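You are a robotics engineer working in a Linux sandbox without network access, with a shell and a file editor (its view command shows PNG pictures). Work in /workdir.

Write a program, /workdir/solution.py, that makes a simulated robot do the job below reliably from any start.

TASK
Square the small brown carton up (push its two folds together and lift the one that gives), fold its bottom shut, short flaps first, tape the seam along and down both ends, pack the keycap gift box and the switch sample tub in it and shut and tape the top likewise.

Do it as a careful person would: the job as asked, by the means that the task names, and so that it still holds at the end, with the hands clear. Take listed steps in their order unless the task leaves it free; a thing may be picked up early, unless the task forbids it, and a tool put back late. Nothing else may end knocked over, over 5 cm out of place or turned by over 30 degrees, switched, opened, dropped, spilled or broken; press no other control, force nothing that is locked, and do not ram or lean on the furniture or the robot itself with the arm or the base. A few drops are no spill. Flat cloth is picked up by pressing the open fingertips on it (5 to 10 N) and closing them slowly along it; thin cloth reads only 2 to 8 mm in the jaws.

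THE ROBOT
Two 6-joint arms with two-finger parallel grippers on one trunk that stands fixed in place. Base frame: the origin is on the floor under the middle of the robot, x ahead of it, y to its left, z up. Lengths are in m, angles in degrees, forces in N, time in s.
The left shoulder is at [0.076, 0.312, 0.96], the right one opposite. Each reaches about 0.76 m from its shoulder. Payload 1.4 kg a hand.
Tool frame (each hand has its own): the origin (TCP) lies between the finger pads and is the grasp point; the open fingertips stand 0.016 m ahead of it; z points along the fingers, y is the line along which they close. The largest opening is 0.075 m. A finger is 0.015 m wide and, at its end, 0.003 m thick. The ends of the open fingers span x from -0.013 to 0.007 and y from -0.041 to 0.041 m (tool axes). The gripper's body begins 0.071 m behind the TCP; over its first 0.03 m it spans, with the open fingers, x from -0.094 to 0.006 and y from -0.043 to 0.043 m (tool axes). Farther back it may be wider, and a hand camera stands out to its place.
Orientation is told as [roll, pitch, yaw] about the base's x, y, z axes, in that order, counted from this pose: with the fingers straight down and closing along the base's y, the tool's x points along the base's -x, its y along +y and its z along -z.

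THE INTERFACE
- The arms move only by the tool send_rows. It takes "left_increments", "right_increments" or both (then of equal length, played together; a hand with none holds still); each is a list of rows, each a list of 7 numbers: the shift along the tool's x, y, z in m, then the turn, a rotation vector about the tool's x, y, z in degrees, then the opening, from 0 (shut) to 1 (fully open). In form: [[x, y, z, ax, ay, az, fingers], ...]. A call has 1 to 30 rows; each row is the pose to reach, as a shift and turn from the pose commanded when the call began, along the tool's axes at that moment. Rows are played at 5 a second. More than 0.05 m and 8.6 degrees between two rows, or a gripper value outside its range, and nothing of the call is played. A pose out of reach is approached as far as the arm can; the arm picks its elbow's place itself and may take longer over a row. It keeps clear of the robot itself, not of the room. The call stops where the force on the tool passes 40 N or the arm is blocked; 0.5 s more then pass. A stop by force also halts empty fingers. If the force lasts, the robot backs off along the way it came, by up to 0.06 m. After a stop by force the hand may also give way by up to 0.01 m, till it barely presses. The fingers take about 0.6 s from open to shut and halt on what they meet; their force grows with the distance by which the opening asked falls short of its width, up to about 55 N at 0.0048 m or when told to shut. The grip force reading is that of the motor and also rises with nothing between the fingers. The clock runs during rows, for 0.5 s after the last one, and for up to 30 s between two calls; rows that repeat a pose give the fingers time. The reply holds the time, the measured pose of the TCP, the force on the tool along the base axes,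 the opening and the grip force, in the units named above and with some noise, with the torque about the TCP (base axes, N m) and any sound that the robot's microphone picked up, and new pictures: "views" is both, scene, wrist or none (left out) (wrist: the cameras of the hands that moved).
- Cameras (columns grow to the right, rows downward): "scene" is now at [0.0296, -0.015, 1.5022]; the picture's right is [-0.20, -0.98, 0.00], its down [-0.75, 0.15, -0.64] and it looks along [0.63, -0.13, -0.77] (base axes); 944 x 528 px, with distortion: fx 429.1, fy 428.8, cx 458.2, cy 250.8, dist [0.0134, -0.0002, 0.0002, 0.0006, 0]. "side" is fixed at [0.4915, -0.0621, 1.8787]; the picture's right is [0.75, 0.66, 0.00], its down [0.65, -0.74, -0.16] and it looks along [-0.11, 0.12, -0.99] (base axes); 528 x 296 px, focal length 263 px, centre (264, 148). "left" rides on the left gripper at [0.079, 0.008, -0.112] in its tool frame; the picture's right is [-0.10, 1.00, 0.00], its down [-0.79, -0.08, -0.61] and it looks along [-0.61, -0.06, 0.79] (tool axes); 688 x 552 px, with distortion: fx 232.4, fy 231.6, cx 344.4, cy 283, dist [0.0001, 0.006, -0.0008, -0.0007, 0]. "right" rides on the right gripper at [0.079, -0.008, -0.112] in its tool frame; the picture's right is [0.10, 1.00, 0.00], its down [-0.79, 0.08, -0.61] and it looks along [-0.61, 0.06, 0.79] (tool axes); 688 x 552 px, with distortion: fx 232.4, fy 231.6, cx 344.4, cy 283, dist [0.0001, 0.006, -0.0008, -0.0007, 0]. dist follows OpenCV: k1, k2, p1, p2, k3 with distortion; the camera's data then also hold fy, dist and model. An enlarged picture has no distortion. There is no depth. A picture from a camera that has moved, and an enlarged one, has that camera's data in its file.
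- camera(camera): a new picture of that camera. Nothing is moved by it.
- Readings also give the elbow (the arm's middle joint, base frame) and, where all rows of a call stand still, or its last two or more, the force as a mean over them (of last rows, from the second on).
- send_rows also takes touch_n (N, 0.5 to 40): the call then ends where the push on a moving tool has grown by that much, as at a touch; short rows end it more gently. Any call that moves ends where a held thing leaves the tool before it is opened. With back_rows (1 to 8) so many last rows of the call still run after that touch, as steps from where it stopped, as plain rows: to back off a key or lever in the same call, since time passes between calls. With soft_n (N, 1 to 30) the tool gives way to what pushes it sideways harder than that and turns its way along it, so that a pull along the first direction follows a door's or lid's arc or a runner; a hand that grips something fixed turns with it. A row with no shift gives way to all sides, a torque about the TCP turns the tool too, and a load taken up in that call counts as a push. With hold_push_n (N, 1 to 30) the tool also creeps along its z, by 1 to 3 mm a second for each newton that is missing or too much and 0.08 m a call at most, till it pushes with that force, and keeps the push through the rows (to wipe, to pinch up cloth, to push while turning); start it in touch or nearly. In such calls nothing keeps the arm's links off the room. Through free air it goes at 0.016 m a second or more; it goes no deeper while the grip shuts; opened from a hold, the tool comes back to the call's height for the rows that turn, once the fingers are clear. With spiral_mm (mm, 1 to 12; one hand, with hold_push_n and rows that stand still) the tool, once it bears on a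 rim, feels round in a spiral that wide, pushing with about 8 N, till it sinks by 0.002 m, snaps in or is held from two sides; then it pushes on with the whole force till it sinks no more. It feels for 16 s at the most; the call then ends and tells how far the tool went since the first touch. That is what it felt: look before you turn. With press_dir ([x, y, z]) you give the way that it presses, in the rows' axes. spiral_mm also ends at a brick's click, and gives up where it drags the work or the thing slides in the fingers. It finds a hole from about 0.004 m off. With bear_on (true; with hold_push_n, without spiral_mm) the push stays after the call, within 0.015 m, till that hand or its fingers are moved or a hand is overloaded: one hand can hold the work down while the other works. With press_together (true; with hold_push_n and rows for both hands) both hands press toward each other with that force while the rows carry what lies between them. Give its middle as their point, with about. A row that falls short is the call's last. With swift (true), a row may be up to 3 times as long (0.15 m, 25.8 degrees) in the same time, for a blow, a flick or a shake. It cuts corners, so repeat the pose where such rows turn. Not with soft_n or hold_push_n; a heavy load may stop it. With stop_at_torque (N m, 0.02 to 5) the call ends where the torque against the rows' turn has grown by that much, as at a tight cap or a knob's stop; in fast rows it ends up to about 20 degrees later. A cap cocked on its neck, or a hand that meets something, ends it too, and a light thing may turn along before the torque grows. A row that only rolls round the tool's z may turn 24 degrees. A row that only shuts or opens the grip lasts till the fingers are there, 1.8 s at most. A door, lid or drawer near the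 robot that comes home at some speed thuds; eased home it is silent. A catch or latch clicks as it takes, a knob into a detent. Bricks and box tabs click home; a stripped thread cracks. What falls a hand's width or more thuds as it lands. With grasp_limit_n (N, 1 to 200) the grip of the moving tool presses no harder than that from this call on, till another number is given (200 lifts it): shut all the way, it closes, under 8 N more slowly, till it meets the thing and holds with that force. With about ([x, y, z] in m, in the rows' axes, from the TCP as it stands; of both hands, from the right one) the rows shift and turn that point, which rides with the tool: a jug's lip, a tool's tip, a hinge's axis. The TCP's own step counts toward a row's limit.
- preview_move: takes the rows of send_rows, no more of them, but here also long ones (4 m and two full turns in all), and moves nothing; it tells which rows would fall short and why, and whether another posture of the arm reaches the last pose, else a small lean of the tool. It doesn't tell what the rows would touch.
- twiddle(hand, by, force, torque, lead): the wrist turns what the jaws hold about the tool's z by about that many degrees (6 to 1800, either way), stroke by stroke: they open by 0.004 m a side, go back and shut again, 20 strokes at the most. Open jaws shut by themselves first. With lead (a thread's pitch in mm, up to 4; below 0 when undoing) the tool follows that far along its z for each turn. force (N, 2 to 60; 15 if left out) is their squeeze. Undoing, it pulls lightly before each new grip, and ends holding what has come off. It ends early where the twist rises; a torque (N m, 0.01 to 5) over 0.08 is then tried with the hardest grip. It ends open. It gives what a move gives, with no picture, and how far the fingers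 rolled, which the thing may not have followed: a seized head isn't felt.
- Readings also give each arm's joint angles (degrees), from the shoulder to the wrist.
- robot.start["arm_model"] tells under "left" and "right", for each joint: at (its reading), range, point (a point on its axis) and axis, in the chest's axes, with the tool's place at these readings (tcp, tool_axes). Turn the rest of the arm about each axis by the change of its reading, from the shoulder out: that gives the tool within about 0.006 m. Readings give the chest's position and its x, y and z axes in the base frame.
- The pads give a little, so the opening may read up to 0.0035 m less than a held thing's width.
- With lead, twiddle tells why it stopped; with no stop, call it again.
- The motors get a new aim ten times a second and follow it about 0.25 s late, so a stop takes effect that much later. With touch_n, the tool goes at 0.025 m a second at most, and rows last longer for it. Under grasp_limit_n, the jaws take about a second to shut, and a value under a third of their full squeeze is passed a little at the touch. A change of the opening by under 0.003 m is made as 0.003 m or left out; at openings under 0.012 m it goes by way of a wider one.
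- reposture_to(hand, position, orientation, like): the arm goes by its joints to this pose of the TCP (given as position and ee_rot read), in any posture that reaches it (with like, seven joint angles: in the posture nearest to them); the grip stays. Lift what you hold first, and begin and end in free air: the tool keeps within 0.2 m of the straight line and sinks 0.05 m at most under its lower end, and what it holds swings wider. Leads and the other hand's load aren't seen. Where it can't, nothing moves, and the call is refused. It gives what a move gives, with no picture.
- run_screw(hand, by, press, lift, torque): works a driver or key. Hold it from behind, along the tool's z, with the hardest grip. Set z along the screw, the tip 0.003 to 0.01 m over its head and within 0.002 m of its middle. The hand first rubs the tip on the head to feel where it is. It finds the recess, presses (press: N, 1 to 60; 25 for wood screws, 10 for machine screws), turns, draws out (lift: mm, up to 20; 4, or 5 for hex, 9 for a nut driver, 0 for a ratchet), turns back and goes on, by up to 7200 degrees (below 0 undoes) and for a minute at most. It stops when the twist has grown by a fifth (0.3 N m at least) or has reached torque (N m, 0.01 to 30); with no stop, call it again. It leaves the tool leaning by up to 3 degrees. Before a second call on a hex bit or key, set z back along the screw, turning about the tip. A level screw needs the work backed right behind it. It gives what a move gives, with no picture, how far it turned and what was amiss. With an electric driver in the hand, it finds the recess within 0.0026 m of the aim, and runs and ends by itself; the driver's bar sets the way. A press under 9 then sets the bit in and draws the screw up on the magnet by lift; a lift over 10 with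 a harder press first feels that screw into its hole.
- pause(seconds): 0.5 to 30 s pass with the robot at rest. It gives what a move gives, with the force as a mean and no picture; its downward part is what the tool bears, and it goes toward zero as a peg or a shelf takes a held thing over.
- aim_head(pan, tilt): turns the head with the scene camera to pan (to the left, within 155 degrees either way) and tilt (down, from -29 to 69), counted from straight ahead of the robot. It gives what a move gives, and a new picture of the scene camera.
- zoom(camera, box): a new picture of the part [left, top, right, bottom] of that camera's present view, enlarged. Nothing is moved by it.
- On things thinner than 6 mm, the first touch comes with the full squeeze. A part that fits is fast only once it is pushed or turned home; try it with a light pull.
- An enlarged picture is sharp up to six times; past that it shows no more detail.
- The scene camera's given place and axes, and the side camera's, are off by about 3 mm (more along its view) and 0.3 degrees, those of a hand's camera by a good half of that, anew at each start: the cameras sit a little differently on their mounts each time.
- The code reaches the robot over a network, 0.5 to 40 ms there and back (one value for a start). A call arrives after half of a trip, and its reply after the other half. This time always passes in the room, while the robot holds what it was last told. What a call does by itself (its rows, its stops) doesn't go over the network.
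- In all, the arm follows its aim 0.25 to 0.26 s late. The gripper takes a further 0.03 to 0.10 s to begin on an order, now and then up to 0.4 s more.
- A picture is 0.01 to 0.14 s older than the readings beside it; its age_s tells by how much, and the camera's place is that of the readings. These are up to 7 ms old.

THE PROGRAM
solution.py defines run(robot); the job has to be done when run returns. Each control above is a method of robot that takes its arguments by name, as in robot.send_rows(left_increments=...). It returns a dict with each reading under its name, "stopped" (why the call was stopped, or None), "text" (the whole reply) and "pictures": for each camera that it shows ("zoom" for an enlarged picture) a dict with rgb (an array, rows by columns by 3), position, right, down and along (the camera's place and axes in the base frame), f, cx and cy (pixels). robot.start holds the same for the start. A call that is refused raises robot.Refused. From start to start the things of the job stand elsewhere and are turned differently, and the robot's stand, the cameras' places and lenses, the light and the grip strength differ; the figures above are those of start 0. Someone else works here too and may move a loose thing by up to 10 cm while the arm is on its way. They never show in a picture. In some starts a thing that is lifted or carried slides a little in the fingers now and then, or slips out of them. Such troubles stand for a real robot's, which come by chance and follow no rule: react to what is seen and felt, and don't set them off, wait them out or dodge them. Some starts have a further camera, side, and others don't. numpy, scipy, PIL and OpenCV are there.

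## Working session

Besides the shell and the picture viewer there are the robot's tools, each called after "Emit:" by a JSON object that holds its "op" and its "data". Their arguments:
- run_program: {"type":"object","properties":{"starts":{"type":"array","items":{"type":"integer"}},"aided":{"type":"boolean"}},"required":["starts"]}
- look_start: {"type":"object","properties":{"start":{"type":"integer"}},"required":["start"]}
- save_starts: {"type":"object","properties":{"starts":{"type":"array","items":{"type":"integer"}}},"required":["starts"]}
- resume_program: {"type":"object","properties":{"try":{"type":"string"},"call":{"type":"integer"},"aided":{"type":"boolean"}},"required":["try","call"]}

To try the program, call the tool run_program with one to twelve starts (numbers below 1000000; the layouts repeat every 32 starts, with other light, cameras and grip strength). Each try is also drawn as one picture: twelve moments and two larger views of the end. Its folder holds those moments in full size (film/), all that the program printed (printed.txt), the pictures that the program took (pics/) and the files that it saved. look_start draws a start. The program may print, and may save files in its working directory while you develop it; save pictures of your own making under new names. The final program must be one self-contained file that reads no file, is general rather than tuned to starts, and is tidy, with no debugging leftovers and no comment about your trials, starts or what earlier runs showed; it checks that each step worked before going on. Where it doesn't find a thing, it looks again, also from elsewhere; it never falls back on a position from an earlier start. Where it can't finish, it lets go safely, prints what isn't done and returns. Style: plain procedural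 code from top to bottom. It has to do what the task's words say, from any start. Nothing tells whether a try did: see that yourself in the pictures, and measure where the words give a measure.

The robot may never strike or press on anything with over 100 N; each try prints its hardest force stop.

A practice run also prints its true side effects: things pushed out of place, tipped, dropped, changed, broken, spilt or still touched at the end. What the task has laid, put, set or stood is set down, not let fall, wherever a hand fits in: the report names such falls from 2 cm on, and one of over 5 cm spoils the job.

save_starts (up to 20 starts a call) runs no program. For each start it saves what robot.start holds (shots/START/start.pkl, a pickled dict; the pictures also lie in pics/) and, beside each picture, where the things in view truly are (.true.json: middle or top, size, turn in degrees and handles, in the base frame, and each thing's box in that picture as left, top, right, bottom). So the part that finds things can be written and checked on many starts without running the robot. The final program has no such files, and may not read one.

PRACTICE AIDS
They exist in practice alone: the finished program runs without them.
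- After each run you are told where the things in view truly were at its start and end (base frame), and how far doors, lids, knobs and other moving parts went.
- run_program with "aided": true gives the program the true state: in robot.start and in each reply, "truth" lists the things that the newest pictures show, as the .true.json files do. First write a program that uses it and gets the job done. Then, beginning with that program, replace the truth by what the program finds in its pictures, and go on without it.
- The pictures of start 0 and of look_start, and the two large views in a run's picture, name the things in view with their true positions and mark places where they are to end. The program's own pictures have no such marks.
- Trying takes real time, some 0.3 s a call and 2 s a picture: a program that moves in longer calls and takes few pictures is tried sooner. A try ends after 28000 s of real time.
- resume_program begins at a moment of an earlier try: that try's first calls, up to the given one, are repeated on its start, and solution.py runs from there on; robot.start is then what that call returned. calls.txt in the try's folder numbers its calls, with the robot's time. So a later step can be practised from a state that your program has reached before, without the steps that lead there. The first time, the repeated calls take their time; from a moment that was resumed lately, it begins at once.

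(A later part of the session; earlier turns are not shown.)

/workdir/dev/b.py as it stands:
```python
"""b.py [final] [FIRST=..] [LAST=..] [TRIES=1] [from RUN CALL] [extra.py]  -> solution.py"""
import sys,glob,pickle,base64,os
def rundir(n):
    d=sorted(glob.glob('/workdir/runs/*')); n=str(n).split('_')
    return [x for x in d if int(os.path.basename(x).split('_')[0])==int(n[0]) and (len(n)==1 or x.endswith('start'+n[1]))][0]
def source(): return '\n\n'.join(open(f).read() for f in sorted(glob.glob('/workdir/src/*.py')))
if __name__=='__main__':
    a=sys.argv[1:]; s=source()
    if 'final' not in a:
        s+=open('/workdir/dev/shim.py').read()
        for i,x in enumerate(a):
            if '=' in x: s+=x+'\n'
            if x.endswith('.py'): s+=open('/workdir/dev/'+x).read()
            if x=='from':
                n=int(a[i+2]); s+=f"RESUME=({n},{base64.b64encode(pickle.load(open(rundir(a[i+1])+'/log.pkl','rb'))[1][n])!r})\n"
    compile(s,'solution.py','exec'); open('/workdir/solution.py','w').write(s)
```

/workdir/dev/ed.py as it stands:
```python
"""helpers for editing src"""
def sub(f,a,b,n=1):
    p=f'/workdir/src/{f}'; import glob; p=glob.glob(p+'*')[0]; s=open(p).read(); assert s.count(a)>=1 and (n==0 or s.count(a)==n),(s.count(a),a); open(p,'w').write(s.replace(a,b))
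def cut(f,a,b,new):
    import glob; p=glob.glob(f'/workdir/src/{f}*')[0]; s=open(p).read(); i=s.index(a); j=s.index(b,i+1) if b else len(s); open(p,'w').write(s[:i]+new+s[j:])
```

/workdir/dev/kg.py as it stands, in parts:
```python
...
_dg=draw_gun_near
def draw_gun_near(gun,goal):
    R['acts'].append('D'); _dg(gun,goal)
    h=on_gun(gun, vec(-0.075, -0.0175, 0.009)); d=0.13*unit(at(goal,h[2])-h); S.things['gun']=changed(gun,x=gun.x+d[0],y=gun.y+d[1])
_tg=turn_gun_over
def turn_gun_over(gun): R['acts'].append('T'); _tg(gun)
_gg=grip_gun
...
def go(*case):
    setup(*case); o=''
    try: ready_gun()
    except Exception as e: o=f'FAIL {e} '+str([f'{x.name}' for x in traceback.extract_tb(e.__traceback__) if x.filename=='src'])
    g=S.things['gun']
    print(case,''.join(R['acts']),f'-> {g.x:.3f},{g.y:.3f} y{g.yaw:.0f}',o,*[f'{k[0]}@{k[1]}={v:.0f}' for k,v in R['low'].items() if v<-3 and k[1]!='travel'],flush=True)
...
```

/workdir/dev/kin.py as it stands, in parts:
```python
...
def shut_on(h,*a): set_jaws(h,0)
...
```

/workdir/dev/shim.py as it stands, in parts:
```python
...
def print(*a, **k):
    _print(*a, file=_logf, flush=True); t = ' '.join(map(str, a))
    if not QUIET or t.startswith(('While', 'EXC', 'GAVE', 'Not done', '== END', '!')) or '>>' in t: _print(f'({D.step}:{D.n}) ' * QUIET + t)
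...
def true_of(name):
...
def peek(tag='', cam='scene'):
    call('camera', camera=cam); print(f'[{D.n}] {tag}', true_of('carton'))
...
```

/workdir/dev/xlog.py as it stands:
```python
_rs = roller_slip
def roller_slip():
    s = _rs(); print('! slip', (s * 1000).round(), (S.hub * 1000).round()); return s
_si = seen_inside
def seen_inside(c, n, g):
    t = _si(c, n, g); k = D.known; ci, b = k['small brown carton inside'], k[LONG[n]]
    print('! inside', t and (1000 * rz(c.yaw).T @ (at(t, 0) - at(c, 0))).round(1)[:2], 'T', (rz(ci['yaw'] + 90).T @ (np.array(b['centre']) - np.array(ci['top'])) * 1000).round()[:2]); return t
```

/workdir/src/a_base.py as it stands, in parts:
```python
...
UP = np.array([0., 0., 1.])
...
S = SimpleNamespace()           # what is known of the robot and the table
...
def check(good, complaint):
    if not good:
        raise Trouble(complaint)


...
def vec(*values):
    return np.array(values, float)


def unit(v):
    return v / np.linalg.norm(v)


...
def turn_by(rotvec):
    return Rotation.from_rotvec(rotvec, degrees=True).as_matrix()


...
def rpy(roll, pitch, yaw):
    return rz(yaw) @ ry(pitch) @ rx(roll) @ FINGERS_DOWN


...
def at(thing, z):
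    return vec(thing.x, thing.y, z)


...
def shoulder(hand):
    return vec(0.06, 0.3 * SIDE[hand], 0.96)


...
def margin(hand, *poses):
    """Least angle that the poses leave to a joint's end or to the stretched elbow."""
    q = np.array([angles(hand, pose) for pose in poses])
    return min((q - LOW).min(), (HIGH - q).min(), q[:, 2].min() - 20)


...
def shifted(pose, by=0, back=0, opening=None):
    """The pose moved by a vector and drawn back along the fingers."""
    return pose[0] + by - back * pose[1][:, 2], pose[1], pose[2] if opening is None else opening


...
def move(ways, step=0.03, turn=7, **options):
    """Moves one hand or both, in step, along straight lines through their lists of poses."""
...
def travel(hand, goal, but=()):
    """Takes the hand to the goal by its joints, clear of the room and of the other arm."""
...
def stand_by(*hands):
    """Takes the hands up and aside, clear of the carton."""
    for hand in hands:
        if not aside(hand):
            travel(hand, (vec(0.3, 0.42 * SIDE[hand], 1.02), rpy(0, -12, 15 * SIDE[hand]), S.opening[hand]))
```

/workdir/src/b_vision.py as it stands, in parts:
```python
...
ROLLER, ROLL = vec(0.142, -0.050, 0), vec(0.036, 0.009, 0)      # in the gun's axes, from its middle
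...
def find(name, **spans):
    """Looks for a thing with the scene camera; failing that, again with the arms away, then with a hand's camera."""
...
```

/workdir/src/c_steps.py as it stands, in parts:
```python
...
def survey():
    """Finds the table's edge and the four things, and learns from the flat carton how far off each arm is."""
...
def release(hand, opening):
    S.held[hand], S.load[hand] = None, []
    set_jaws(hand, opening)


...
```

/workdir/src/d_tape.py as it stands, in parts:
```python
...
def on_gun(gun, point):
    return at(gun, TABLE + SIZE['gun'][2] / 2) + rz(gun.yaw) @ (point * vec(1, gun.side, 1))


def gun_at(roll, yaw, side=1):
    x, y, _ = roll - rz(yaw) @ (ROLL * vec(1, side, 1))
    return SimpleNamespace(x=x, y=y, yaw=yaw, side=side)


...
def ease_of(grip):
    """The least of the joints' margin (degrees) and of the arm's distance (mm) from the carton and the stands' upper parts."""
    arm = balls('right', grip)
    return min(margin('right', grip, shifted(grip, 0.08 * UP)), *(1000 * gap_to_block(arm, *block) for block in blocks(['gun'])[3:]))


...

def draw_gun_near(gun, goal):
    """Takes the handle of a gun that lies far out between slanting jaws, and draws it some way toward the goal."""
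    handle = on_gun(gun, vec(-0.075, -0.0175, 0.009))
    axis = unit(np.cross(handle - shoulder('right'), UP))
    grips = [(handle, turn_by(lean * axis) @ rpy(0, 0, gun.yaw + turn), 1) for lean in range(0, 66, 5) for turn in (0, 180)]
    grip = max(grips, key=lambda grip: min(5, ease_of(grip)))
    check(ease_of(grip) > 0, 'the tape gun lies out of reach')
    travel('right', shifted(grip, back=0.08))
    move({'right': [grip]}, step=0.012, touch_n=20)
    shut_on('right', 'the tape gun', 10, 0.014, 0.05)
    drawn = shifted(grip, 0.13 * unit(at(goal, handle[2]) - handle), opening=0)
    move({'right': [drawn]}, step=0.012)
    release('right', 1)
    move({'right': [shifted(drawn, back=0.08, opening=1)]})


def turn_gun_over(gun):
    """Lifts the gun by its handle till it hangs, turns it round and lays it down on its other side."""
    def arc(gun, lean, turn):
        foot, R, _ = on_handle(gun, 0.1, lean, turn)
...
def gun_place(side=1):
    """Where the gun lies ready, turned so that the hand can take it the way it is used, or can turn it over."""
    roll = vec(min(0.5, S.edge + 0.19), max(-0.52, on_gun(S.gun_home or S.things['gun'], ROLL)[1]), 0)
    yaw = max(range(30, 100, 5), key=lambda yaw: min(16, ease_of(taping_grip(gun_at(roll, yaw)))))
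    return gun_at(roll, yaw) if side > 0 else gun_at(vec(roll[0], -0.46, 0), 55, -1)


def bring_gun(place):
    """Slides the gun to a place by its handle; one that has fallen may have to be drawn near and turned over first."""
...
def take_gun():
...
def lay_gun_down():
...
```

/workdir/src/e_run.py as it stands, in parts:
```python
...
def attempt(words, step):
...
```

```bash
cd /workdir/dev; cat > e_.py <<'E'
from ed import *
cut('d','def draw_gun_near','def turn_gun_over','''def draw_gun_near(gun, goal):
    """Takes the handle of a gun that lies far out between slanting jaws, and draws it some way toward the goal."""
    handle = on_gun(gun, vec(-0.075, -0.0175, 0.009))
    axis, pull = unit(np.cross(handle - shoulder('right'), UP)), 0.13 * unit(at(goal, handle[2]) - handle)

    def worth(grip):
        return min(5, ease_of(grip), margin('right', shifted(grip, pull), shifted(grip, pull, 0.08)))

    grip = max(((handle, turn_by(lean * axis) @ rpy(0, 0, gun.yaw + turn), 1) for lean in range(0, 66, 5) for turn in (0, 180)), key=worth)
    check(worth(grip) > 0, 'the tape gun lies out of reach')
    travel('right', shifted(grip, back=0.08))
    move({'right': [grip]}, step=0.012, touch_n=20)
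    shut_on('right', 'the tape gun', 10, 0.014, 0.05)
    move({'right': [shifted(grip, pull, opening=0)]}, step=0.012)
    release('right', 1)
    move({'right': [shifted(grip, pull, 0.08)]})


''')
E
python3 e_.py; python3 - <<'E'
import sys; sys.argv=['kg.py']
from kg import *
go(.23,.556,-.397,96,1); go(.33,.692,-.409,110,1); go(.23,.544,-.482,103,1)
E
cat > xflip.py <<'E'
def BODY():
    S.tries = 0; survey(); p = gun_place(-1); bring_gun(gun_at(on_gun(p, ROLL), p.yaw)); turn_gun_over(find('gun')); stand_by('right')
    peek(); print('! flipped', true_of('gun'))
    print('! recovered', attempt('readying', ready_gun)); S.tries = 0
    print('! again', attempt('taking', lambda: (take_gun(), lay_gun_down(), stand_by('right'))), attempt('back', put_gun_back))
    peek(); print('! end', true_of('gun'), S.gun_home.x, S.gun_home.y, S.gun_home.yaw)
for _n in ('draw_gun_near', 'turn_gun_over', 'grip_gun'):
    globals()[_n] = (lambda f, n: lambda *a: (print('!', n, *(f'{getattr(S.things["gun"], k):.3f}' for k in ('x', 'y', 'yaw', 'side'))), f(*a))[1])(globals()[_n], _n)
E
python3 b.py QUIET=1 FIRST=1 LAST=0 xflip.py
```

```text
(0.23, 0.556, -0.397, 96, 1) Dg -> 0.398,-0.546 y30  roomr1b14/37@draw_gun_near=-29
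(0.33, 0.692, -0.409, 110, 1) DDg -> 0.476,-0.548 y35  roomr2b14/37@draw_gun_near=-8 roomr1b14/37@draw_gun_near=-19
(0.23, 0.544, -0.482, 103, 1) Dg -> 0.398,-0.546 y30  roomr1b14/37@draw_gun_near=-31 roomr1b19/37@draw_gun_near=-8
```

Emit:
{"op": "run_program", "data": {"starts": [117,115], "aided": true}}

```text
start 117: the program ran to its end; ended at 338 s after 150 calls; force stops 0; side effects: none; picture: runs/105_start117/film.png
truly, at the start (base frame, m): small brown carton middle [0.51, -0.128, 0.742], turned -102.0 degrees; keycap gift box middle [0.541, 0.07, 0.758], turned -154.0 degrees; small brown carton inside top [0.466, -0.119, 0.818], turned -102.0 degrees; switch sample tub middle [0.407, 0.069, 0.761], turned -164.0 degrees; small brown carton back bottom flap middle [0.391, -0.255, 0.751], turned to 0.0 degrees (shut 90.0, open 0.0); small brown carton front bottom flap middle [0.423, -0.109, 0.742], turned to 0.0 degrees (shut 90.0, open 0.0); folded green t-shirt middle [0.486, 0.414, 0.77], turned -89.0 degrees; small brown carton left bottom flap middle [0.435, -0.076, 0.748], turned to 0.0 degrees (shut 90.0, open 0.0); folded green t-shirt middle [0.483, 0.405, 0.75], turned -91.0 degrees; small brown carton back wall middle [0.477, -0.275, 0.751], turned to 178.0 degrees (shut 90.0, open 0.0); small brown carton left wall middle [0.517, -0.094, 0.748], turned to 2.0 degrees (shut 90.0, open 0.0); small brown carton back top flap middle [0.564, -0.294, 0.751], turned to 0.0 degrees (shut 90.0, open 0.0); small brown carton front top flap middle [0.597, -0.147, 0.742], turned to 0.0 degrees (shut 90.0, open 0.0); small brown carton left top flap middle [0.6, -0.112, 0.748], turned to 0.0 degrees (shut 90.0, open 0.0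)
truly, at the end (base frame, m): keycap gift box middle [0.541, 0.07, 0.758], turned -154.0 degrees; small brown carton inside top [0.447, -0.105, 0.819], turned -90.0 degrees; switch sample tub middle [0.407, 0.069, 0.761], turned -164.0 degrees
truly, parts that move: small brown carton back bottom flap turns from 90 (shut) to 0 (open) degrees: 0 at the start, 0 to 0 on the way, 0 at the end; small brown carton front bottom flap turns from 90 (shut) to 0 (open) degrees: 0 at the start, 0 to 0 on the way, -0 at the end; small brown carton left bottom flap turns from 90 (shut) to 0 (open) degrees: 0 at the start, 0 to 0 on the way, 0 at the end; small brown carton back wall turns from 90 (shut) to 0 (open) degrees: 178 at the start, 178 to 178 on the way, 178 at the end; small brown carton left wall turns from 90 (shut) to 0 (open) degrees: 2 at the start, 2 to 2 on the way, 2 at the end; small brown carton back top flap turns from 90 (shut) to 0 (open) degrees: 0 at the start, 0 to 0 on the way, 0 at the end; small brown carton front top flap turns from 90 (shut) to 0 (open) degrees: 0 at the start, 0 to 0 on the way, 0 at the end; small brown carton left top flap turns from 90 (shut) to 0 (open) degrees: 0 at the start, 0 to 0 on the way, 0 at the end
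(0:40) ! grip_gun 0.581 -0.611 4.046 1.000
(0:52) ! turn_gun_over 0.492 -0.500 53.739 1.000
(0:52) ! grip_gun 0.492 -0.500 53.739 1.000
(0:68) [68] >> ["right hand out of reach, approached as far as the arm can: row 1 (row 1: the arm can't take that pose from this posture; short by 0.0 m and 4.0 degrees)"]
(0:71) ! flipped  T 512,-519,767 y53 t176
(0:78) ! grip_gun 0.514 -0.522 49.610 -1.000
(0:90) ! turn_gun_over 0.468 -0.490 51.419 -1.000
(0:90) ! grip_gun 0.468 -0.490 51.419 -1.000
(0:105) [105] >> ["right hand out of reach, approached as far as the arm can: row 1 (row 1: the arm can't take that pose from this posture; short by 0.0 m and 3.0 degrees)"]
(0:108) ! grip_gun 0.485 -0.503 50.024 1.000
(0:120) ! recovered True
(0:121) ! grip_gun 0.476 -0.542 35.953 1.000
(0:136) ! grip_gun 0.474 -0.542 35.370 1.000
(0:149) ! again True True
(0:150) ! end  0.5814672822291805 -0.6106468194752783 4.046427462996058
(1:150) == END [150] t337

start 115: the program ran to its end; ended at 324 s after 146 calls; force stops 0; side effects: none; picture: runs/105_start115/film.png
truly, at the start (base frame, m): small brown carton middle [0.435, -0.097, 0.742], turned -88.0 degrees; keycap gift box middle [0.432, 0.155, 0.758], turned 126.0 degrees; small brown carton inside top [0.39, -0.099, 0.818], turned -88.0 degrees; switch sample tub middle [0.293, 0.189, 0.761], turned 29.0 degrees; folded green t-shirt middle [0.386, 0.514, 0.77], turned -89.0 degrees; folded green t-shirt middle [0.383, 0.505, 0.75], turned -91.0 degrees; teal tape gun middle [0.443, -0.511, 0.769], turned 15.0 degrees; small brown carton right bottom flap middle [0.358, -0.286, 0.744], turned to -0.0 degrees (shut 90.0, open 0.0); small brown carton back bottom flap middle [0.352, -0.251, 0.751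], turned to 0.0 degrees (shut 90.0, open 0.0); small brown carton right wall middle [0.443, -0.282, 0.744], turned to 2.0 degrees (shut 90.0, open 0.0); small brown carton back wall middle [0.441, -0.247, 0.751], turned to 178.0 degrees (shut 90.0, open 0.0); small brown carton back top flap middle [0.53, -0.243, 0.751], turned to 0.0 degrees (shut 90.0, open 0.0)
truly, at the end (base frame, m): small brown carton middle [0.435, -0.096, 0.742], turned -88.0 degrees; keycap gift box middle [0.432, 0.155, 0.758], turned 126.0 degrees; small brown carton inside top [0.39, -0.098, 0.819], turned -88.0 degrees; switch sample tub middle [0.293, 0.189, 0.761], turned 29.0 degrees; teal tape gun middle [0.438, -0.512, 0.769], turned 14.0 degrees; small brown carton right bottom flap middle [0.358, -0.285, 0.744], turned to 0.0 degrees (shut 90.0, open 0.0); small brown carton back bottom flap middle [0.352, -0.25, 0.751], turned to 0.0 degrees (shut 90.0, open 0.0); folded green t-shirt middle [0.386, 0.514, 0.77], turned -89.0 degrees; small brown carton back wall middle [0.441, -0.246, 0.751], turned to 178.0 degrees (shut 90.0, open 0.0); folded green t-shirt middle [0.383, 0.505, 0.75], turned -91.0 degrees; small brown carton back top flap middle [0.53, -0.242, 0.751], turned to 0.0 degrees (shut 90.0, open 0.0); small brown carton front bottom flap middle [0.346, -0.1, 0.742], turned to -0.0 degrees (shut 90.0, open 0.0)
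truly, parts that move: small brown carton right bottom flap turns from 90 (shut) to 0 (open) degrees: -0 at the start, -0 to -0 on the way, 0 at the end; small brown carton back bottom flap turns from 90 (shut) to 0 (open) degrees: 0 at the start, 0 to 0 on the way, 0 at the end; small brown carton right wall turns from 90 (shut) to 0 (open) degrees: 2 at the start, 2 to 2 on the way, 2 at the end; small brown carton back wall turns from 90 (shut) to 0 (open) degrees: 178 at the start, 178 to 178 on the way, 178 at the end; small brown carton back top flap turns from 90 (shut) to 0 (open) degrees: 0 at the start, 0 to 0 on the way, 0 at the end; small brown carton left bottom flap turns from 90 (shut) to 0 (open) degrees: 0 at the start, 0 to 0 on the way, 0 at the end; small brown carton left wall turns from 90 (shut) to 0 (open) degrees: 2 at the start, 2 to 2 on the way, 2 at the end; small brown carton front bottom flap turns from 90 (shut) to 0 (open) degrees: 0 at the start, 0 to 0 on the way, -0 at the end
(0:40) ! grip_gun 0.446 -0.510 14.174 1.000
(0:52) ! turn_gun_over 0.417 -0.498 52.762 1.000
(0:52) ! grip_gun 0.417 -0.498 52.762 1.000
(0:71) ! flipped  T 434,-518,767 y53 t175
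(0:77) ! grip_gun 0.428 -0.513 46.029 -1.000
(0:90) ! turn_gun_over 0.398 -0.495 51.631 -1.000
(0:90) ! grip_gun 0.398 -0.495 51.631 -1.000
(0:107) ! grip_gun 0.418 -0.510 49.528 1.000
(0:118) ! recovered True
(0:119) ! grip_gun 0.403 -0.515 30.290 1.000
(0:134) ! grip_gun 0.403 -0.516 29.593 1.000
(0:145) ! again True True
(0:146) ! end  T 438,-512,769 y14 0.44586349755573007 -0.5102605198906212 14.173712726028805
(1:146) == END [146] t323
```

```bash
cd /workdir/dev
cp -r ../src ../tmp/src_106; python3 b.py QUIET=1 xlog.py
```

```text
(no output)
```

Emit:
{"op": "run_program", "data": {"starts": [118,119,120,121,122,123,124,125,126,127,128,129], "aided": true}}

```text
start 118: the program ran to its end; ended at 982 s after 501 calls; force stops 0; side effects: none; picture: runs/106_start118/film.png
truly, at the start (base frame, m): small brown carton middle [0.497, -0.07, 0.742], turned -72.0 degrees; keycap gift box middle [0.467, 0.147, 0.758], turned 178.0 degrees; small brown carton inside top [0.455, -0.084, 0.818], turned -72.0 degrees; switch sample tub middle [0.68, 0.023, 0.761], turned 140.0 degrees; folded green t-shirt middle [0.486, 0.464, 0.77], turned -89.0 degrees; folded green t-shirt middle [0.483, 0.455, 0.75], turned -91.0 degrees; small brown carton left bottom flap middle [0.406, -0.063, 0.748], turned to 0.0 degrees (shut 90.0, open 0.0); small brown carton front bottom flap middle [0.413, -0.098, 0.742], turned to 0.0 degrees (shut 90.0, open 0.0); small brown carton back bottom flap middle [0.46, -0.24, 0.751], turned to 0.0 degrees (shut 90.0, open 0.0); small brown carton left wall middle [0.486, -0.036, 0.748], turned to 2.0 degrees (shut 90.0, open 0.0); small brown carton back wall middle [0.545, -0.212, 0.751], turned to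 178.0 degrees (shut 90.0, open 0.0); small brown carton left top flap middle [0.567, -0.01, 0.748], turned to 0.0 degrees (shut 90.0, open 0.0); small brown carton front top flap middle [0.582, -0.042, 0.742], turned to 0.0 degrees (shut 90.0, open 0.0); small brown carton back top flap middle [0.629, -0.184, 0.751], turned to 0.0 degrees (shut 90.0, open 0.0); green t-shirt middle [0.554, 0.8, 0.742], its own corners (two of the hem, then the upper outer ends) [[0.372, 0.665, 0.742], [0.372, 0.934, 0.745], [0.642, 1.009, 0.743], [0.642, 0.591, 0.743]], the middle of its top edge [0.715, 0.8, 0.742], 100% lying open
truly, at the end (base frame, m): small brown carton middle [0.493, -0.056, 0.792], turned -38.0 degrees; keycap gift box middle [0.472, -0.083, 0.765], turned 144.0 degrees; small brown carton inside top [0.446, -0.116, 0.748], turned -38.0 degrees; switch sample tub middle [0.431, -0.137, 0.765], turned 147.0 degrees; folded green t-shirt middle [0.486, 0.464, 0.77], turned -89.0 degrees; folded green t-shirt middle [0.483, 0.455, 0.75], turned -91.0 degrees; small brown carton back wall middle [0.404, -0.181, 0.792], turned to 92.6 degrees (shut 90.0, open 0.0); small brown carton back top flap middle [0.427, -0.151, 0.843], turned to 90.3 degrees (shut 90.0, open 0.0); small brown carton right top flap middle [0.506, -0.165, 0.838], turned to 91.1 degrees (shut 90.0, open 0.0); teal tape gun middle [0.555, -0.545, 0.769], turned 1.0 degrees; small brown carton right wall middle [0.537, -0.187, 0.792], turned to 87.4 degrees (shut 90.0, open 0.0); small brown carton left top flap middle [0.391, -0.072, 0.836], turned to 94.6 degrees (shut 90.0, open 0.0); small brown carton back bottom flap middle [0.427, -0.151, 0.742], turned to 90.0 degrees (shut 90.0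, open 0.0); small brown carton front top flap middle [0.469, -0.086, 0.843], turned to 90.4 degrees (shut 90.0, open 0.0); small brown carton left wall middle [0.36, -0.05, 0.792], turned to 87.4 degrees (shut 90.0, open 0.0)
truly, parts that move: small brown carton left bottom flap turns from 90 (shut) to 0 (open) degrees: 0 at the start, 0 to 153.5 on the way, 89.7 at the end; small brown carton front bottom flap turns from 90 (shut) to 0 (open) degrees: 0 at the start, -2.3 to 90.4 on the way, 90 at the end; small brown carton back bottom flap turns from 90 (shut) to 0 (open) degrees: 0 at the start, -11.6 to 90.4 on the way, 90 at the end; small brown carton left wall turns from 90 (shut) to 0 (open) degrees: 2 at the start, 2 to 135 on the way, 87.4 at the end; small brown carton back wall turns from 90 (shut) to 0 (open) degrees: 178 at the start, 45 to 178 on the way, 92.6 at the end; small brown carton left top flap turns from 90 (shut) to 0 (open) degrees: 0 at the start, 0 to 156.5 on the way, 94.6 at the end; small brown carton front top flap turns from 90 (shut) to 0 (open) degrees: 0 at the start, -8.6 to 90.4 on the way, 90.4 at the end; small brown carton back top flap turns from 90 (shut) to 0 (open) degrees: 0 at the start, -4 to 90.3 on the way, 90.3 at the end
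(7:241) ! slip [4. 0. 3.] [ 3.  1. -1.]
(7:256) ! slip [4. 0. 2.] [ 3.  1. -1.]
(10:353) ! inside [36.5  0.5] T [36. -1.]
(12:389) ! in carton gift box [ 43.   0. -27.] y1 n389 tub [-24.  -0. -27.] y4 n389 Kbf=90 fbf=90 lbf=90 rbf=90 ltf=95 rtf=92 Kw=93 lw=87 rw=87
(14:449) ! slip [3. 0. 3.] [ 2.  0. -1.]
(14:464) ! slip [3. 0. 2.] [ 2.  0. -1.]
(16:501) == END [501] t982

start 119: the program ran to its end; ended at 1006 s after 527 calls; force stops 0; side effects: none; picture: runs/106_start119/film.png
truly, at the start (base frame, m): small brown carton middle [0.455, 0.025, 0.742], turned -90.0 degrees; keycap gift box middle [0.38, 0.306, 0.758], turned 168.0 degrees; small brown carton inside top [0.41, 0.025, 0.818], turned -90.0 degrees; switch sample tub middle [0.421, 0.221, 0.761], turned -16.0 degrees; small brown carton back bottom flap middle [0.366, -0.125, 0.751], turned to 0.0 degrees (shut 90.0, open 0.0); small brown carton front bottom flap middle [0.366, 0.025, 0.742], turned to 0.0 degrees (shut 90.0, open 0.0); small brown carton left bottom flap middle [0.37, 0.06, 0.748], turned to 0.0 degrees (shut 90.0, open 0.0); small brown carton back wall middle [0.455, -0.125, 0.751], turned to 178.0 degrees (shut 90.0, open 0.0); small brown carton left wall middle [0.455, 0.06, 0.748], turned to 2.0 degrees (shut 90.0, open 0.0); small brown carton back top flap middle [0.544, -0.125, 0.751], turned to 0.0 degrees (shut 90.0, open 0.0); small brown carton front top flap middle [0.544, 0.025, 0.742], turned to 0.0 degrees (shut 90.0, open 0.0); small brown carton left top flap middle [0.54, 0.06, 0.748], turned to 0.0 degrees (shut 90.0, open 0.0)
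truly, at the end (base frame, m): small brown carton middle [0.494, -0.081, 0.792], turned -45.0 degrees; keycap gift box middle [0.472, -0.106, 0.765], turned 137.0 degrees; small brown carton inside top [0.44, -0.136, 0.748], turned -45.0 degrees; switch sample tub middle [0.425, -0.158, 0.765], turned -58.0 degrees; small brown carton back top flap middle [0.417, -0.168, 0.843], turned to 90.3 degrees (shut 90.0, open 0.0); small brown carton back wall middle [0.39, -0.195, 0.792], turned to 92.6 degrees (shut 90.0, open 0.0); teal tape gun middle [0.491, -0.392, 0.769], turned 10.0 degrees; folded green t-shirt middle [0.436, 0.614, 0.77], turned -89.0 degrees; small brown carton right top flap middle [0.493, -0.191, 0.838], turned to 91.5 degrees (shut 90.0, open 0.0); folded green t-shirt middle [0.433, 0.605, 0.75], turned -91.0 degrees; small brown carton right wall middle [0.521, -0.217, 0.792], turned to 87.4 degrees (shut 90.0, open 0.0); small brown carton left top flap middle [0.391, -0.085, 0.837], turned to 92.6 degrees (shut 90.0, open 0.0); small brown carton back bottom flap middle [0.417, -0.168, 0.742], turned to 90.0 degrees (shut 90.0, open 0.0); small brown carton front top flap middle [0.467, -0.109, 0.843], turned to 90.4 degrees (shut 90.0, open 0.0); small brown carton left wall middle [0.362, -0.059, 0.792], turned to 87.4 degrees (shut 90.0, open 0.0); small brown carton left bottom flap middle [0.391, -0.085, 0.745], turned to 89.7 degrees (shut 90.0, open 0.0)
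truly, parts that move: small brown carton back bottom flap turns from 90 (shut) to 0 (open) degrees: 0 at the start, -13.2 to 90.4 on the way, 90 at the end; small brown carton front bottom flap turns from 90 (shut) to 0 (open) degrees: 0 at the start, -4.7 to 90.4 on the way, 90 at the end; small brown carton left bottom flap turns from 90 (shut) to 0 (open) degrees: 0 at the start, -1.1 to 154.5 on the way, 89.7 at the end; small brown carton back wall turns from 90 (shut) to 0 (open) degrees: 178 at the start, 45 to 178 on the way, 92.6 at the end; small brown carton left wall turns from 90 (shut) to 0 (open) degrees: 2 at the start, 2 to 135 on the way, 87.4 at the end; small brown carton back top flap turns from 90 (shut) to 0 (open) degrees: 0 at the start, -5 to 90.4 on the way, 90.3 at the end; small brown carton front top flap turns from 90 (shut) to 0 (open) degrees: 0 at the start, -8.7 to 90.4 on the way, 90.4 at the end; small brown carton left top flap turns from 90 (shut) to 0 (open) degrees: 0 at the start, 0 to 153.4 on the way, 92.6 at the end
(7:269) ! slip [ 1.  0. -3.] [ 1.  1. -3.]
(7:284) ! slip [ 1.  0. -3.] [ 1.  1. -3.]
(10:380) ! inside [36.9  0.6] T [37. -3.]
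(12:416) ! in carton gift box [ 43.  -3. -27.] y2 n416 tub [-25.  -6. -27.] y-13 n416 Kbf=90 fbf=90 lbf=90 rbf=90 ltf=93 rtf=93 Kw=93 lw=87 rw=87
(14:475) ! slip [ 2.  0. -1.] [ 1.  2. -2.]
(14:490) ! slip [ 2.  0. -1.] [ 1.  2. -2.]
(16:527) == END [527] t1006

start 120: the program ran to its end; ended at 997 s after 510 calls; force stops 0; side effects: none; picture: runs/106_start120/film.png
truly, at the start (base frame, m): small brown carton middle [0.495, -0.178, 0.742], turned -72.0 degrees; keycap gift box middle [0.602, 0.1, 0.758], turned 96.0 degrees; small brown carton inside top [0.453, -0.192, 0.818], turned -72.0 degrees; switch sample tub middle [0.494, 0.098, 0.761], turned 42.0 degrees; folded green t-shirt middle [0.536, 0.414, 0.77], turned -89.0 degrees; folded green t-shirt middle [0.533, 0.405, 0.75], turned -91.0 degrees; small brown carton left bottom flap middle [0.403, -0.171, 0.748], turned to 0.0 degrees (shut 90.0, open 0.0); small brown carton front bottom flap middle [0.411, -0.206, 0.742], turned to 0.0 degrees (shut 90.0, open 0.0); small brown carton back bottom flap middle [0.457, -0.348, 0.751], turned to 0.0 degrees (shut 90.0, open 0.0); small brown carton left wall middle [0.484, -0.145, 0.748], turned to 2.0 degrees (shut 90.0, open 0.0); small brown carton back wall middle [0.542, -0.321, 0.751], turned to 178.0 degrees (shut 90.0, open 0.0); small brown carton left top flap middle [0.565, -0.119, 0.748], turned to 0.0 degrees (shut 90.0, open 0.0); small brown carton front top flap middle [0.579, -0.151, 0.742], turned to 0.0 degrees (shut 90.0, open 0.0); small brown carton back top flap middle [0.626, -0.293, 0.751], turned to 0.0 degrees (shut 90.0, open 0.0); green t-shirt middle [0.604, 0.75, 0.742], its own corners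 (two of the hem, then the upper outer ends) [[0.422, 0.615, 0.742], [0.422, 0.884, 0.745], [0.692, 0.959, 0.743], [0.692, 0.541, 0.743]], the middle of its top edge [0.765, 0.75, 0.742], 100% lying open
truly, at the end (base frame, m): small brown carton middle [0.53, -0.05, 0.792], turned -38.0 degrees; keycap gift box middle [0.51, -0.076, 0.765], turned 142.0 degrees; small brown carton inside top [0.483, -0.111, 0.748], turned -38.0 degrees; switch sample tub middle [0.47, -0.132, 0.765], turned -26.0 degrees; folded green t-shirt middle [0.536, 0.414, 0.77], turned -89.0 degrees; folded green t-shirt middle [0.533, 0.405, 0.75], turned -91.0 degrees; small brown carton back wall middle [0.442, -0.176, 0.792], turned to 92.6 degrees (shut 90.0, open 0.0); small brown carton back top flap middle [0.465, -0.146, 0.843], turned to 90.3 degrees (shut 90.0, open 0.0); small brown carton right top flap middle [0.543, -0.159, 0.839], turned to 90.6 degrees (shut 90.0, open 0.0); small brown carton left top flap middle [0.428, -0.067, 0.837], turned to 92.8 degrees (shut 90.0, open 0.0); small brown carton back bottom flap middle [0.465, -0.146, 0.742], turned to 90.0 degrees (shut 90.0, open 0.0); small brown carton right wall middle [0.575, -0.181, 0.792], turned to 87.4 degrees (shut 90.0, open 0.0); small brown carton front top flap middle [0.507, -0.081, 0.843], turned to 90.4 degrees (shut 90.0, open 0.0)
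truly, parts that move: small brown carton left bottom flap turns from 90 (shut) to 0 (open) degrees: 0 at the start, -0.2 to 151 on the way, 89.7 at the end; small brown carton front bottom flap turns from 90 (shut) to 0 (open) degrees: 0 at the start, -4.6 to 90.4 on the way, 90 at the end; small brown carton back bottom flap turns from 90 (shut) to 0 (open) degrees: 0 at the start, -9.3 to 90.3 on the way, 90 at the end; small brown carton left wall turns from 90 (shut) to 0 (open) degrees: 2 at the start, 2 to 135 on the way, 87.4 at the end; small brown carton back wall turns from 90 (shut) to 0 (open) degrees: 178 at the start, 45 to 178 on the way, 92.6 at the end; small brown carton left top flap turns from 90 (shut) to 0 (open) degrees: 0 at the start, 0 to 153.9 on the way, 92.8 at the end; small brown carton front top flap turns from 90 (shut) to 0 (open) degrees: 0 at the start, -7.3 to 90.4 on the way, 90.4 at the end; small brown carton back top flap turns from 90 (shut) to 0 (open) degrees: 0 at the start, -5.1 to 90.3 on the way, 90.3 at the end
(7:242) ! slip [ 2.  0. -5.] [ 1. -0. -4.]
(7:257) ! slip [ 2.  0. -4.] [ 1. -0. -4.]
(7:274) [274] >> ["right hand out of reach, approached as far as the arm can: row 8 (row 8: the arm can't take that pose from this posture; short by 0.005 m and 0.0 degrees)"]
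(7:274) While shutting and taping the bottom: the right hand fell short.
(10:361) ! inside [35.1  2.2] T [36.  0.]
(12:397) ! in carton gift box [ 43.  -0. -27.] y0 n397 tub [-25.  -3. -27.] y12 n397 Kbf=90 fbf=90 lbf=90 rbf=90 ltf=93 rtf=91 Kw=93 lw=87 rw=87
(14:457) ! slip [ 3.  0. -5.] [ 2.  0. -6.]
(14:472) ! slip [ 3.  0. -5.] [ 2.  0. -6.]
(16:510) == END [510] t997

start 121: the program ran to its end; ended at 1013 s after 530 calls; force stops 0; side effects: none; picture: runs/106_start121/film.png
truly, at the start (base frame, m): small brown carton middle [0.406, -0.117, 0.742], turned -84.0 degrees; keycap gift box middle [0.427, 0.109, 0.758], turned -72.0 degrees; small brown carton inside top [0.362, -0.122, 0.818], turned -84.0 degrees; switch sample tub middle [0.334, 0.075, 0.761], turned -85.0 degrees; folded green t-shirt middle [0.386, 0.464, 0.77], turned -89.0 degrees; folded green t-shirt middle [0.383, 0.455, 0.75], turned -91.0 degrees; small brown carton front bottom flap middle [0.318, -0.127, 0.742], turned to 0.0 degrees (shut 90.0, open 0.0); small brown carton left bottom flap middle [0.318, -0.092, 0.748], turned to 0.0 degrees (shut 90.0, open 0.0); small brown carton left wall middle [0.402, -0.082, 0.748], turned to 2.0 degrees (shut 90.0, open 0.0); small brown carton back bottom flap middle [0.334, -0.276, 0.751], turned to 0.0 degrees (shut 90.0, open 0.0); small brown carton back wall middle [0.422, -0.266, 0.751], turned to 178.0 degrees (shut 90.0, open 0.0); small brown carton front top flap middle [0.495, -0.108, 0.742], turned to 0.0 degrees (shut 90.0, open 0.0); small brown carton left top flap middle [0.487, -0.073, 0.748], turned to 0.0 degrees (shut 90.0, open 0.0); small brown carton back top flap middle [0.511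, -0.257, 0.751], turned to 0.0 degrees (shut 90.0, open 0.0); macro pad leaflet middle [0.671, -0.25, 0.873], turned 90.0 degrees; green t-shirt middle [0.454, 0.8, 0.742], its own corners (two of the hem, then the upper outer ends) [[0.272, 0.665, 0.742], [0.272, 0.934, 0.745], [0.542, 1.009, 0.743], [0.542, 0.591, 0.743]], the middle of its top edge [0.615, 0.8, 0.742], 100% lying open
truly, at the end (base frame, m): small brown carton middle [0.482, -0.107, 0.792], turned -52.0 degrees; keycap gift box middle [0.457, -0.127, 0.765], turned -52.0 degrees; small brown carton inside top [0.422, -0.155, 0.748], turned -52.0 degrees; switch sample tub middle [0.406, -0.175, 0.765], turned -136.0 degrees; folded green t-shirt middle [0.386, 0.464, 0.77], turned -89.0 degrees; folded green t-shirt middle [0.383, 0.455, 0.75], turned -91.0 degrees; small brown carton back top flap middle [0.395, -0.184, 0.843], turned to 90.3 degrees (shut 90.0, open 0.0); small brown carton back wall middle [0.365, -0.207, 0.792], turned to 92.4 degrees (shut 90.0, open 0.0); small brown carton right top flap middle [0.468, -0.216, 0.837], turned to 92.6 degrees (shut 90.0, open 0.0); teal tape gun middle [0.449, -0.562, 0.769], turned 7.0 degrees; small brown carton right wall middle [0.493, -0.245, 0.792], turned to 87.6 degrees (shut 90.0, open 0.0); small brown carton front top flap middle [0.452, -0.131, 0.843], turned to 90.4 degrees (shut 90.0, open 0.0); small brown carton back bottom flap middle [0.395, -0.184, 0.742], turned to 90.0 degrees (shut 90.0, open 0.0); small brown carton left top flap middle [0.379, -0.099, 0.836], turned to 95.0 degrees (shut 90.0, open 0.0); small brown carton left wall middle [0.354, -0.07, 0.792], turned to 87.6 degrees (shut 90.0, open 0.0); small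 brown carton front bottom flap middle [0.452, -0.131, 0.742], turned to 90.0 degrees (shut 90.0, open 0.0)
truly, parts that move: small brown carton front bottom flap turns from 90 (shut) to 0 (open) degrees: 0 at the start, -2.5 to 90.4 on the way, 90 at the end; small brown carton left bottom flap turns from 90 (shut) to 0 (open) degrees: 0 at the start, -0.1 to 153.1 on the way, 89.7 at the end; small brown carton left wall turns from 90 (shut) to 0 (open) degrees: 2 at the start, 2 to 135 on the way, 87.6 at the end; small brown carton back bottom flap turns from 90 (shut) to 0 (open) degrees: 0 at the start, -12.2 to 90.4 on the way, 90 at the end; small brown carton back wall turns from 90 (shut) to 0 (open) degrees: 178 at the start, 45 to 178 on the way, 92.4 at the end; small brown carton front top flap turns from 90 (shut) to 0 (open) degrees: 0 at the start, -14.5 to 90.5 on the way, 90.4 at the end; small brown carton left top flap turns from 90 (shut) to 0 (open) degrees: 0 at the start, 0 to 157.3 on the way, 95 at the end; small brown carton back top flap turns from 90 (shut) to 0 (open) degrees: 0 at the start, -5.6 to 90.4 on the way, 90.3 at the end
(7:241) ! slip [ 5.  0. -5.] [ 3. -0. -5.]
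(7:256) ! slip [ 5.  0. -4.] [ 3. -0. -5.]
(10:338) While packing the gift box: a move was stopped (stopped in row 6 (left hand): the force on the tool changed by as much as was asked; the commanded pose now lies on the row's line, as far along as the tool got).
(10:361) ! inside [35.5  7. ] T [36.  3.]
(10:371) ! inside [33.8  2.8] T [34. -0.]
(11:395) [395] >> ['the left forearm leant on something, up to 6 N']
(11:396) [396] >> ['the left forearm leant on something, up to 4 N']
(12:416) ! in carton gift box [ 45.  -1. -27.] y0 n416 tub [-24.  -8. -27.] y-84 n416 Kbf=90 fbf=90 lbf=90 rbf=90 ltf=95 rtf=93 Kw=92 lw=88 rw=88
(14:477) ! slip [ 5.  0. -4.] [ 3.  0. -5.]
(14:492) ! slip [ 5.  0. -5.] [ 3.  0. -5.]
(16:530) == END [530] t1013

start 122: the program ran to its end; ended at 1012 s after 523 calls; force stops 0; side effects: none; picture: runs/106_start122/film.png
truly, at the start (base frame, m): small brown carton middle [0.483, -0.162, 0.742], turned -85.0 degrees; keycap gift box middle [0.346, 0.038, 0.758], turned -98.0 degrees; small brown carton inside top [0.439, -0.166, 0.818], turned -85.0 degrees; switch sample tub middle [0.455, 0.142, 0.761], turned 70.0 degrees; small brown carton back bottom flap middle [0.408, -0.319, 0.751], turned to 0.0 degrees (shut 90.0, open 0.0); small brown carton front bottom flap middle [0.395, -0.17, 0.742], turned to 0.0 degrees (shut 90.0, open 0.0); small brown carton left bottom flap middle [0.396, -0.134, 0.748], turned to 0.0 degrees (shut 90.0, open 0.0); folded green t-shirt middle [0.436, 0.414, 0.77], turned -89.0 degrees; folded green t-shirt middle [0.433, 0.405, 0.75], turned -91.0 degrees; small brown carton back wall middle [0.496, -0.311, 0.751], turned to 178.0 degrees (shut 90.0, open 0.0); small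 brown carton left wall middle [0.48, -0.127, 0.748], turned to 2.0 degrees (shut 90.0, open 0.0); small brown carton back top flap middle [0.585, -0.304, 0.751], turned to 0.0 degrees (shut 90.0, open 0.0); small brown carton front top flap middle [0.572, -0.154, 0.742], turned to 0.0 degrees (shut 90.0, open 0.0); small brown carton left top flap middle [0.565, -0.12, 0.748], turned to 0.0 degrees (shut 90.0, open 0.0); macro pad leaflet middle [0.721, -0.3, 0.873], turned 90.0 degrees; green t-shirt middle [0.504, 0.75, 0.742], its own corners (two of the hem, then the upper outer ends) [[0.322, 0.615, 0.742], [0.322, 0.884, 0.745], [0.592, 0.959, 0.743], [0.592, 0.541, 0.743]], the middle of its top edge [0.665, 0.75, 0.742], 100% lying open
truly, at the end (base frame, m): small brown carton middle [0.5, -0.075, 0.792], turned -47.0 degrees; keycap gift box middle [0.477, -0.097, 0.765], turned -44.0 degrees; small brown carton inside top [0.444, -0.127, 0.748], turned -47.0 degrees; switch sample tub middle [0.433, -0.15, 0.765], turned 23.0 degrees; folded green t-shirt middle [0.436, 0.414, 0.77], turned -89.0 degrees; folded green t-shirt middle [0.433, 0.405, 0.75], turned -91.0 degrees; small brown carton back top flap middle [0.42, -0.159, 0.843], turned to 90.3 degrees (shut 90.0, open 0.0); small brown carton back wall middle [0.393, -0.185, 0.792], turned to 92.6 degrees (shut 90.0, open 0.0); small brown carton right top flap middle [0.496, -0.185, 0.837], turned to 93.0 degrees (shut 90.0, open 0.0); small brown carton right wall middle [0.523, -0.211, 0.792], turned to 87.4 degrees (shut 90.0, open 0.0); teal tape gun middle [0.505, -0.603, 0.769], turned 0.0 degrees; small brown carton back bottom flap middle [0.42, -0.159, 0.742], turned to 90.0 degrees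 (shut 90.0, open 0.0); small brown carton left top flap middle [0.397, -0.075, 0.837], turned to 93.1 degrees (shut 90.0, open 0.0); small brown carton front top flap middle [0.472, -0.101, 0.843], turned to 90.4 degrees (shut 90.0, open 0.0); small brown carton left wall middle [0.369, -0.049, 0.792], turned to 87.4 degrees (shut 90.0, open 0.0)
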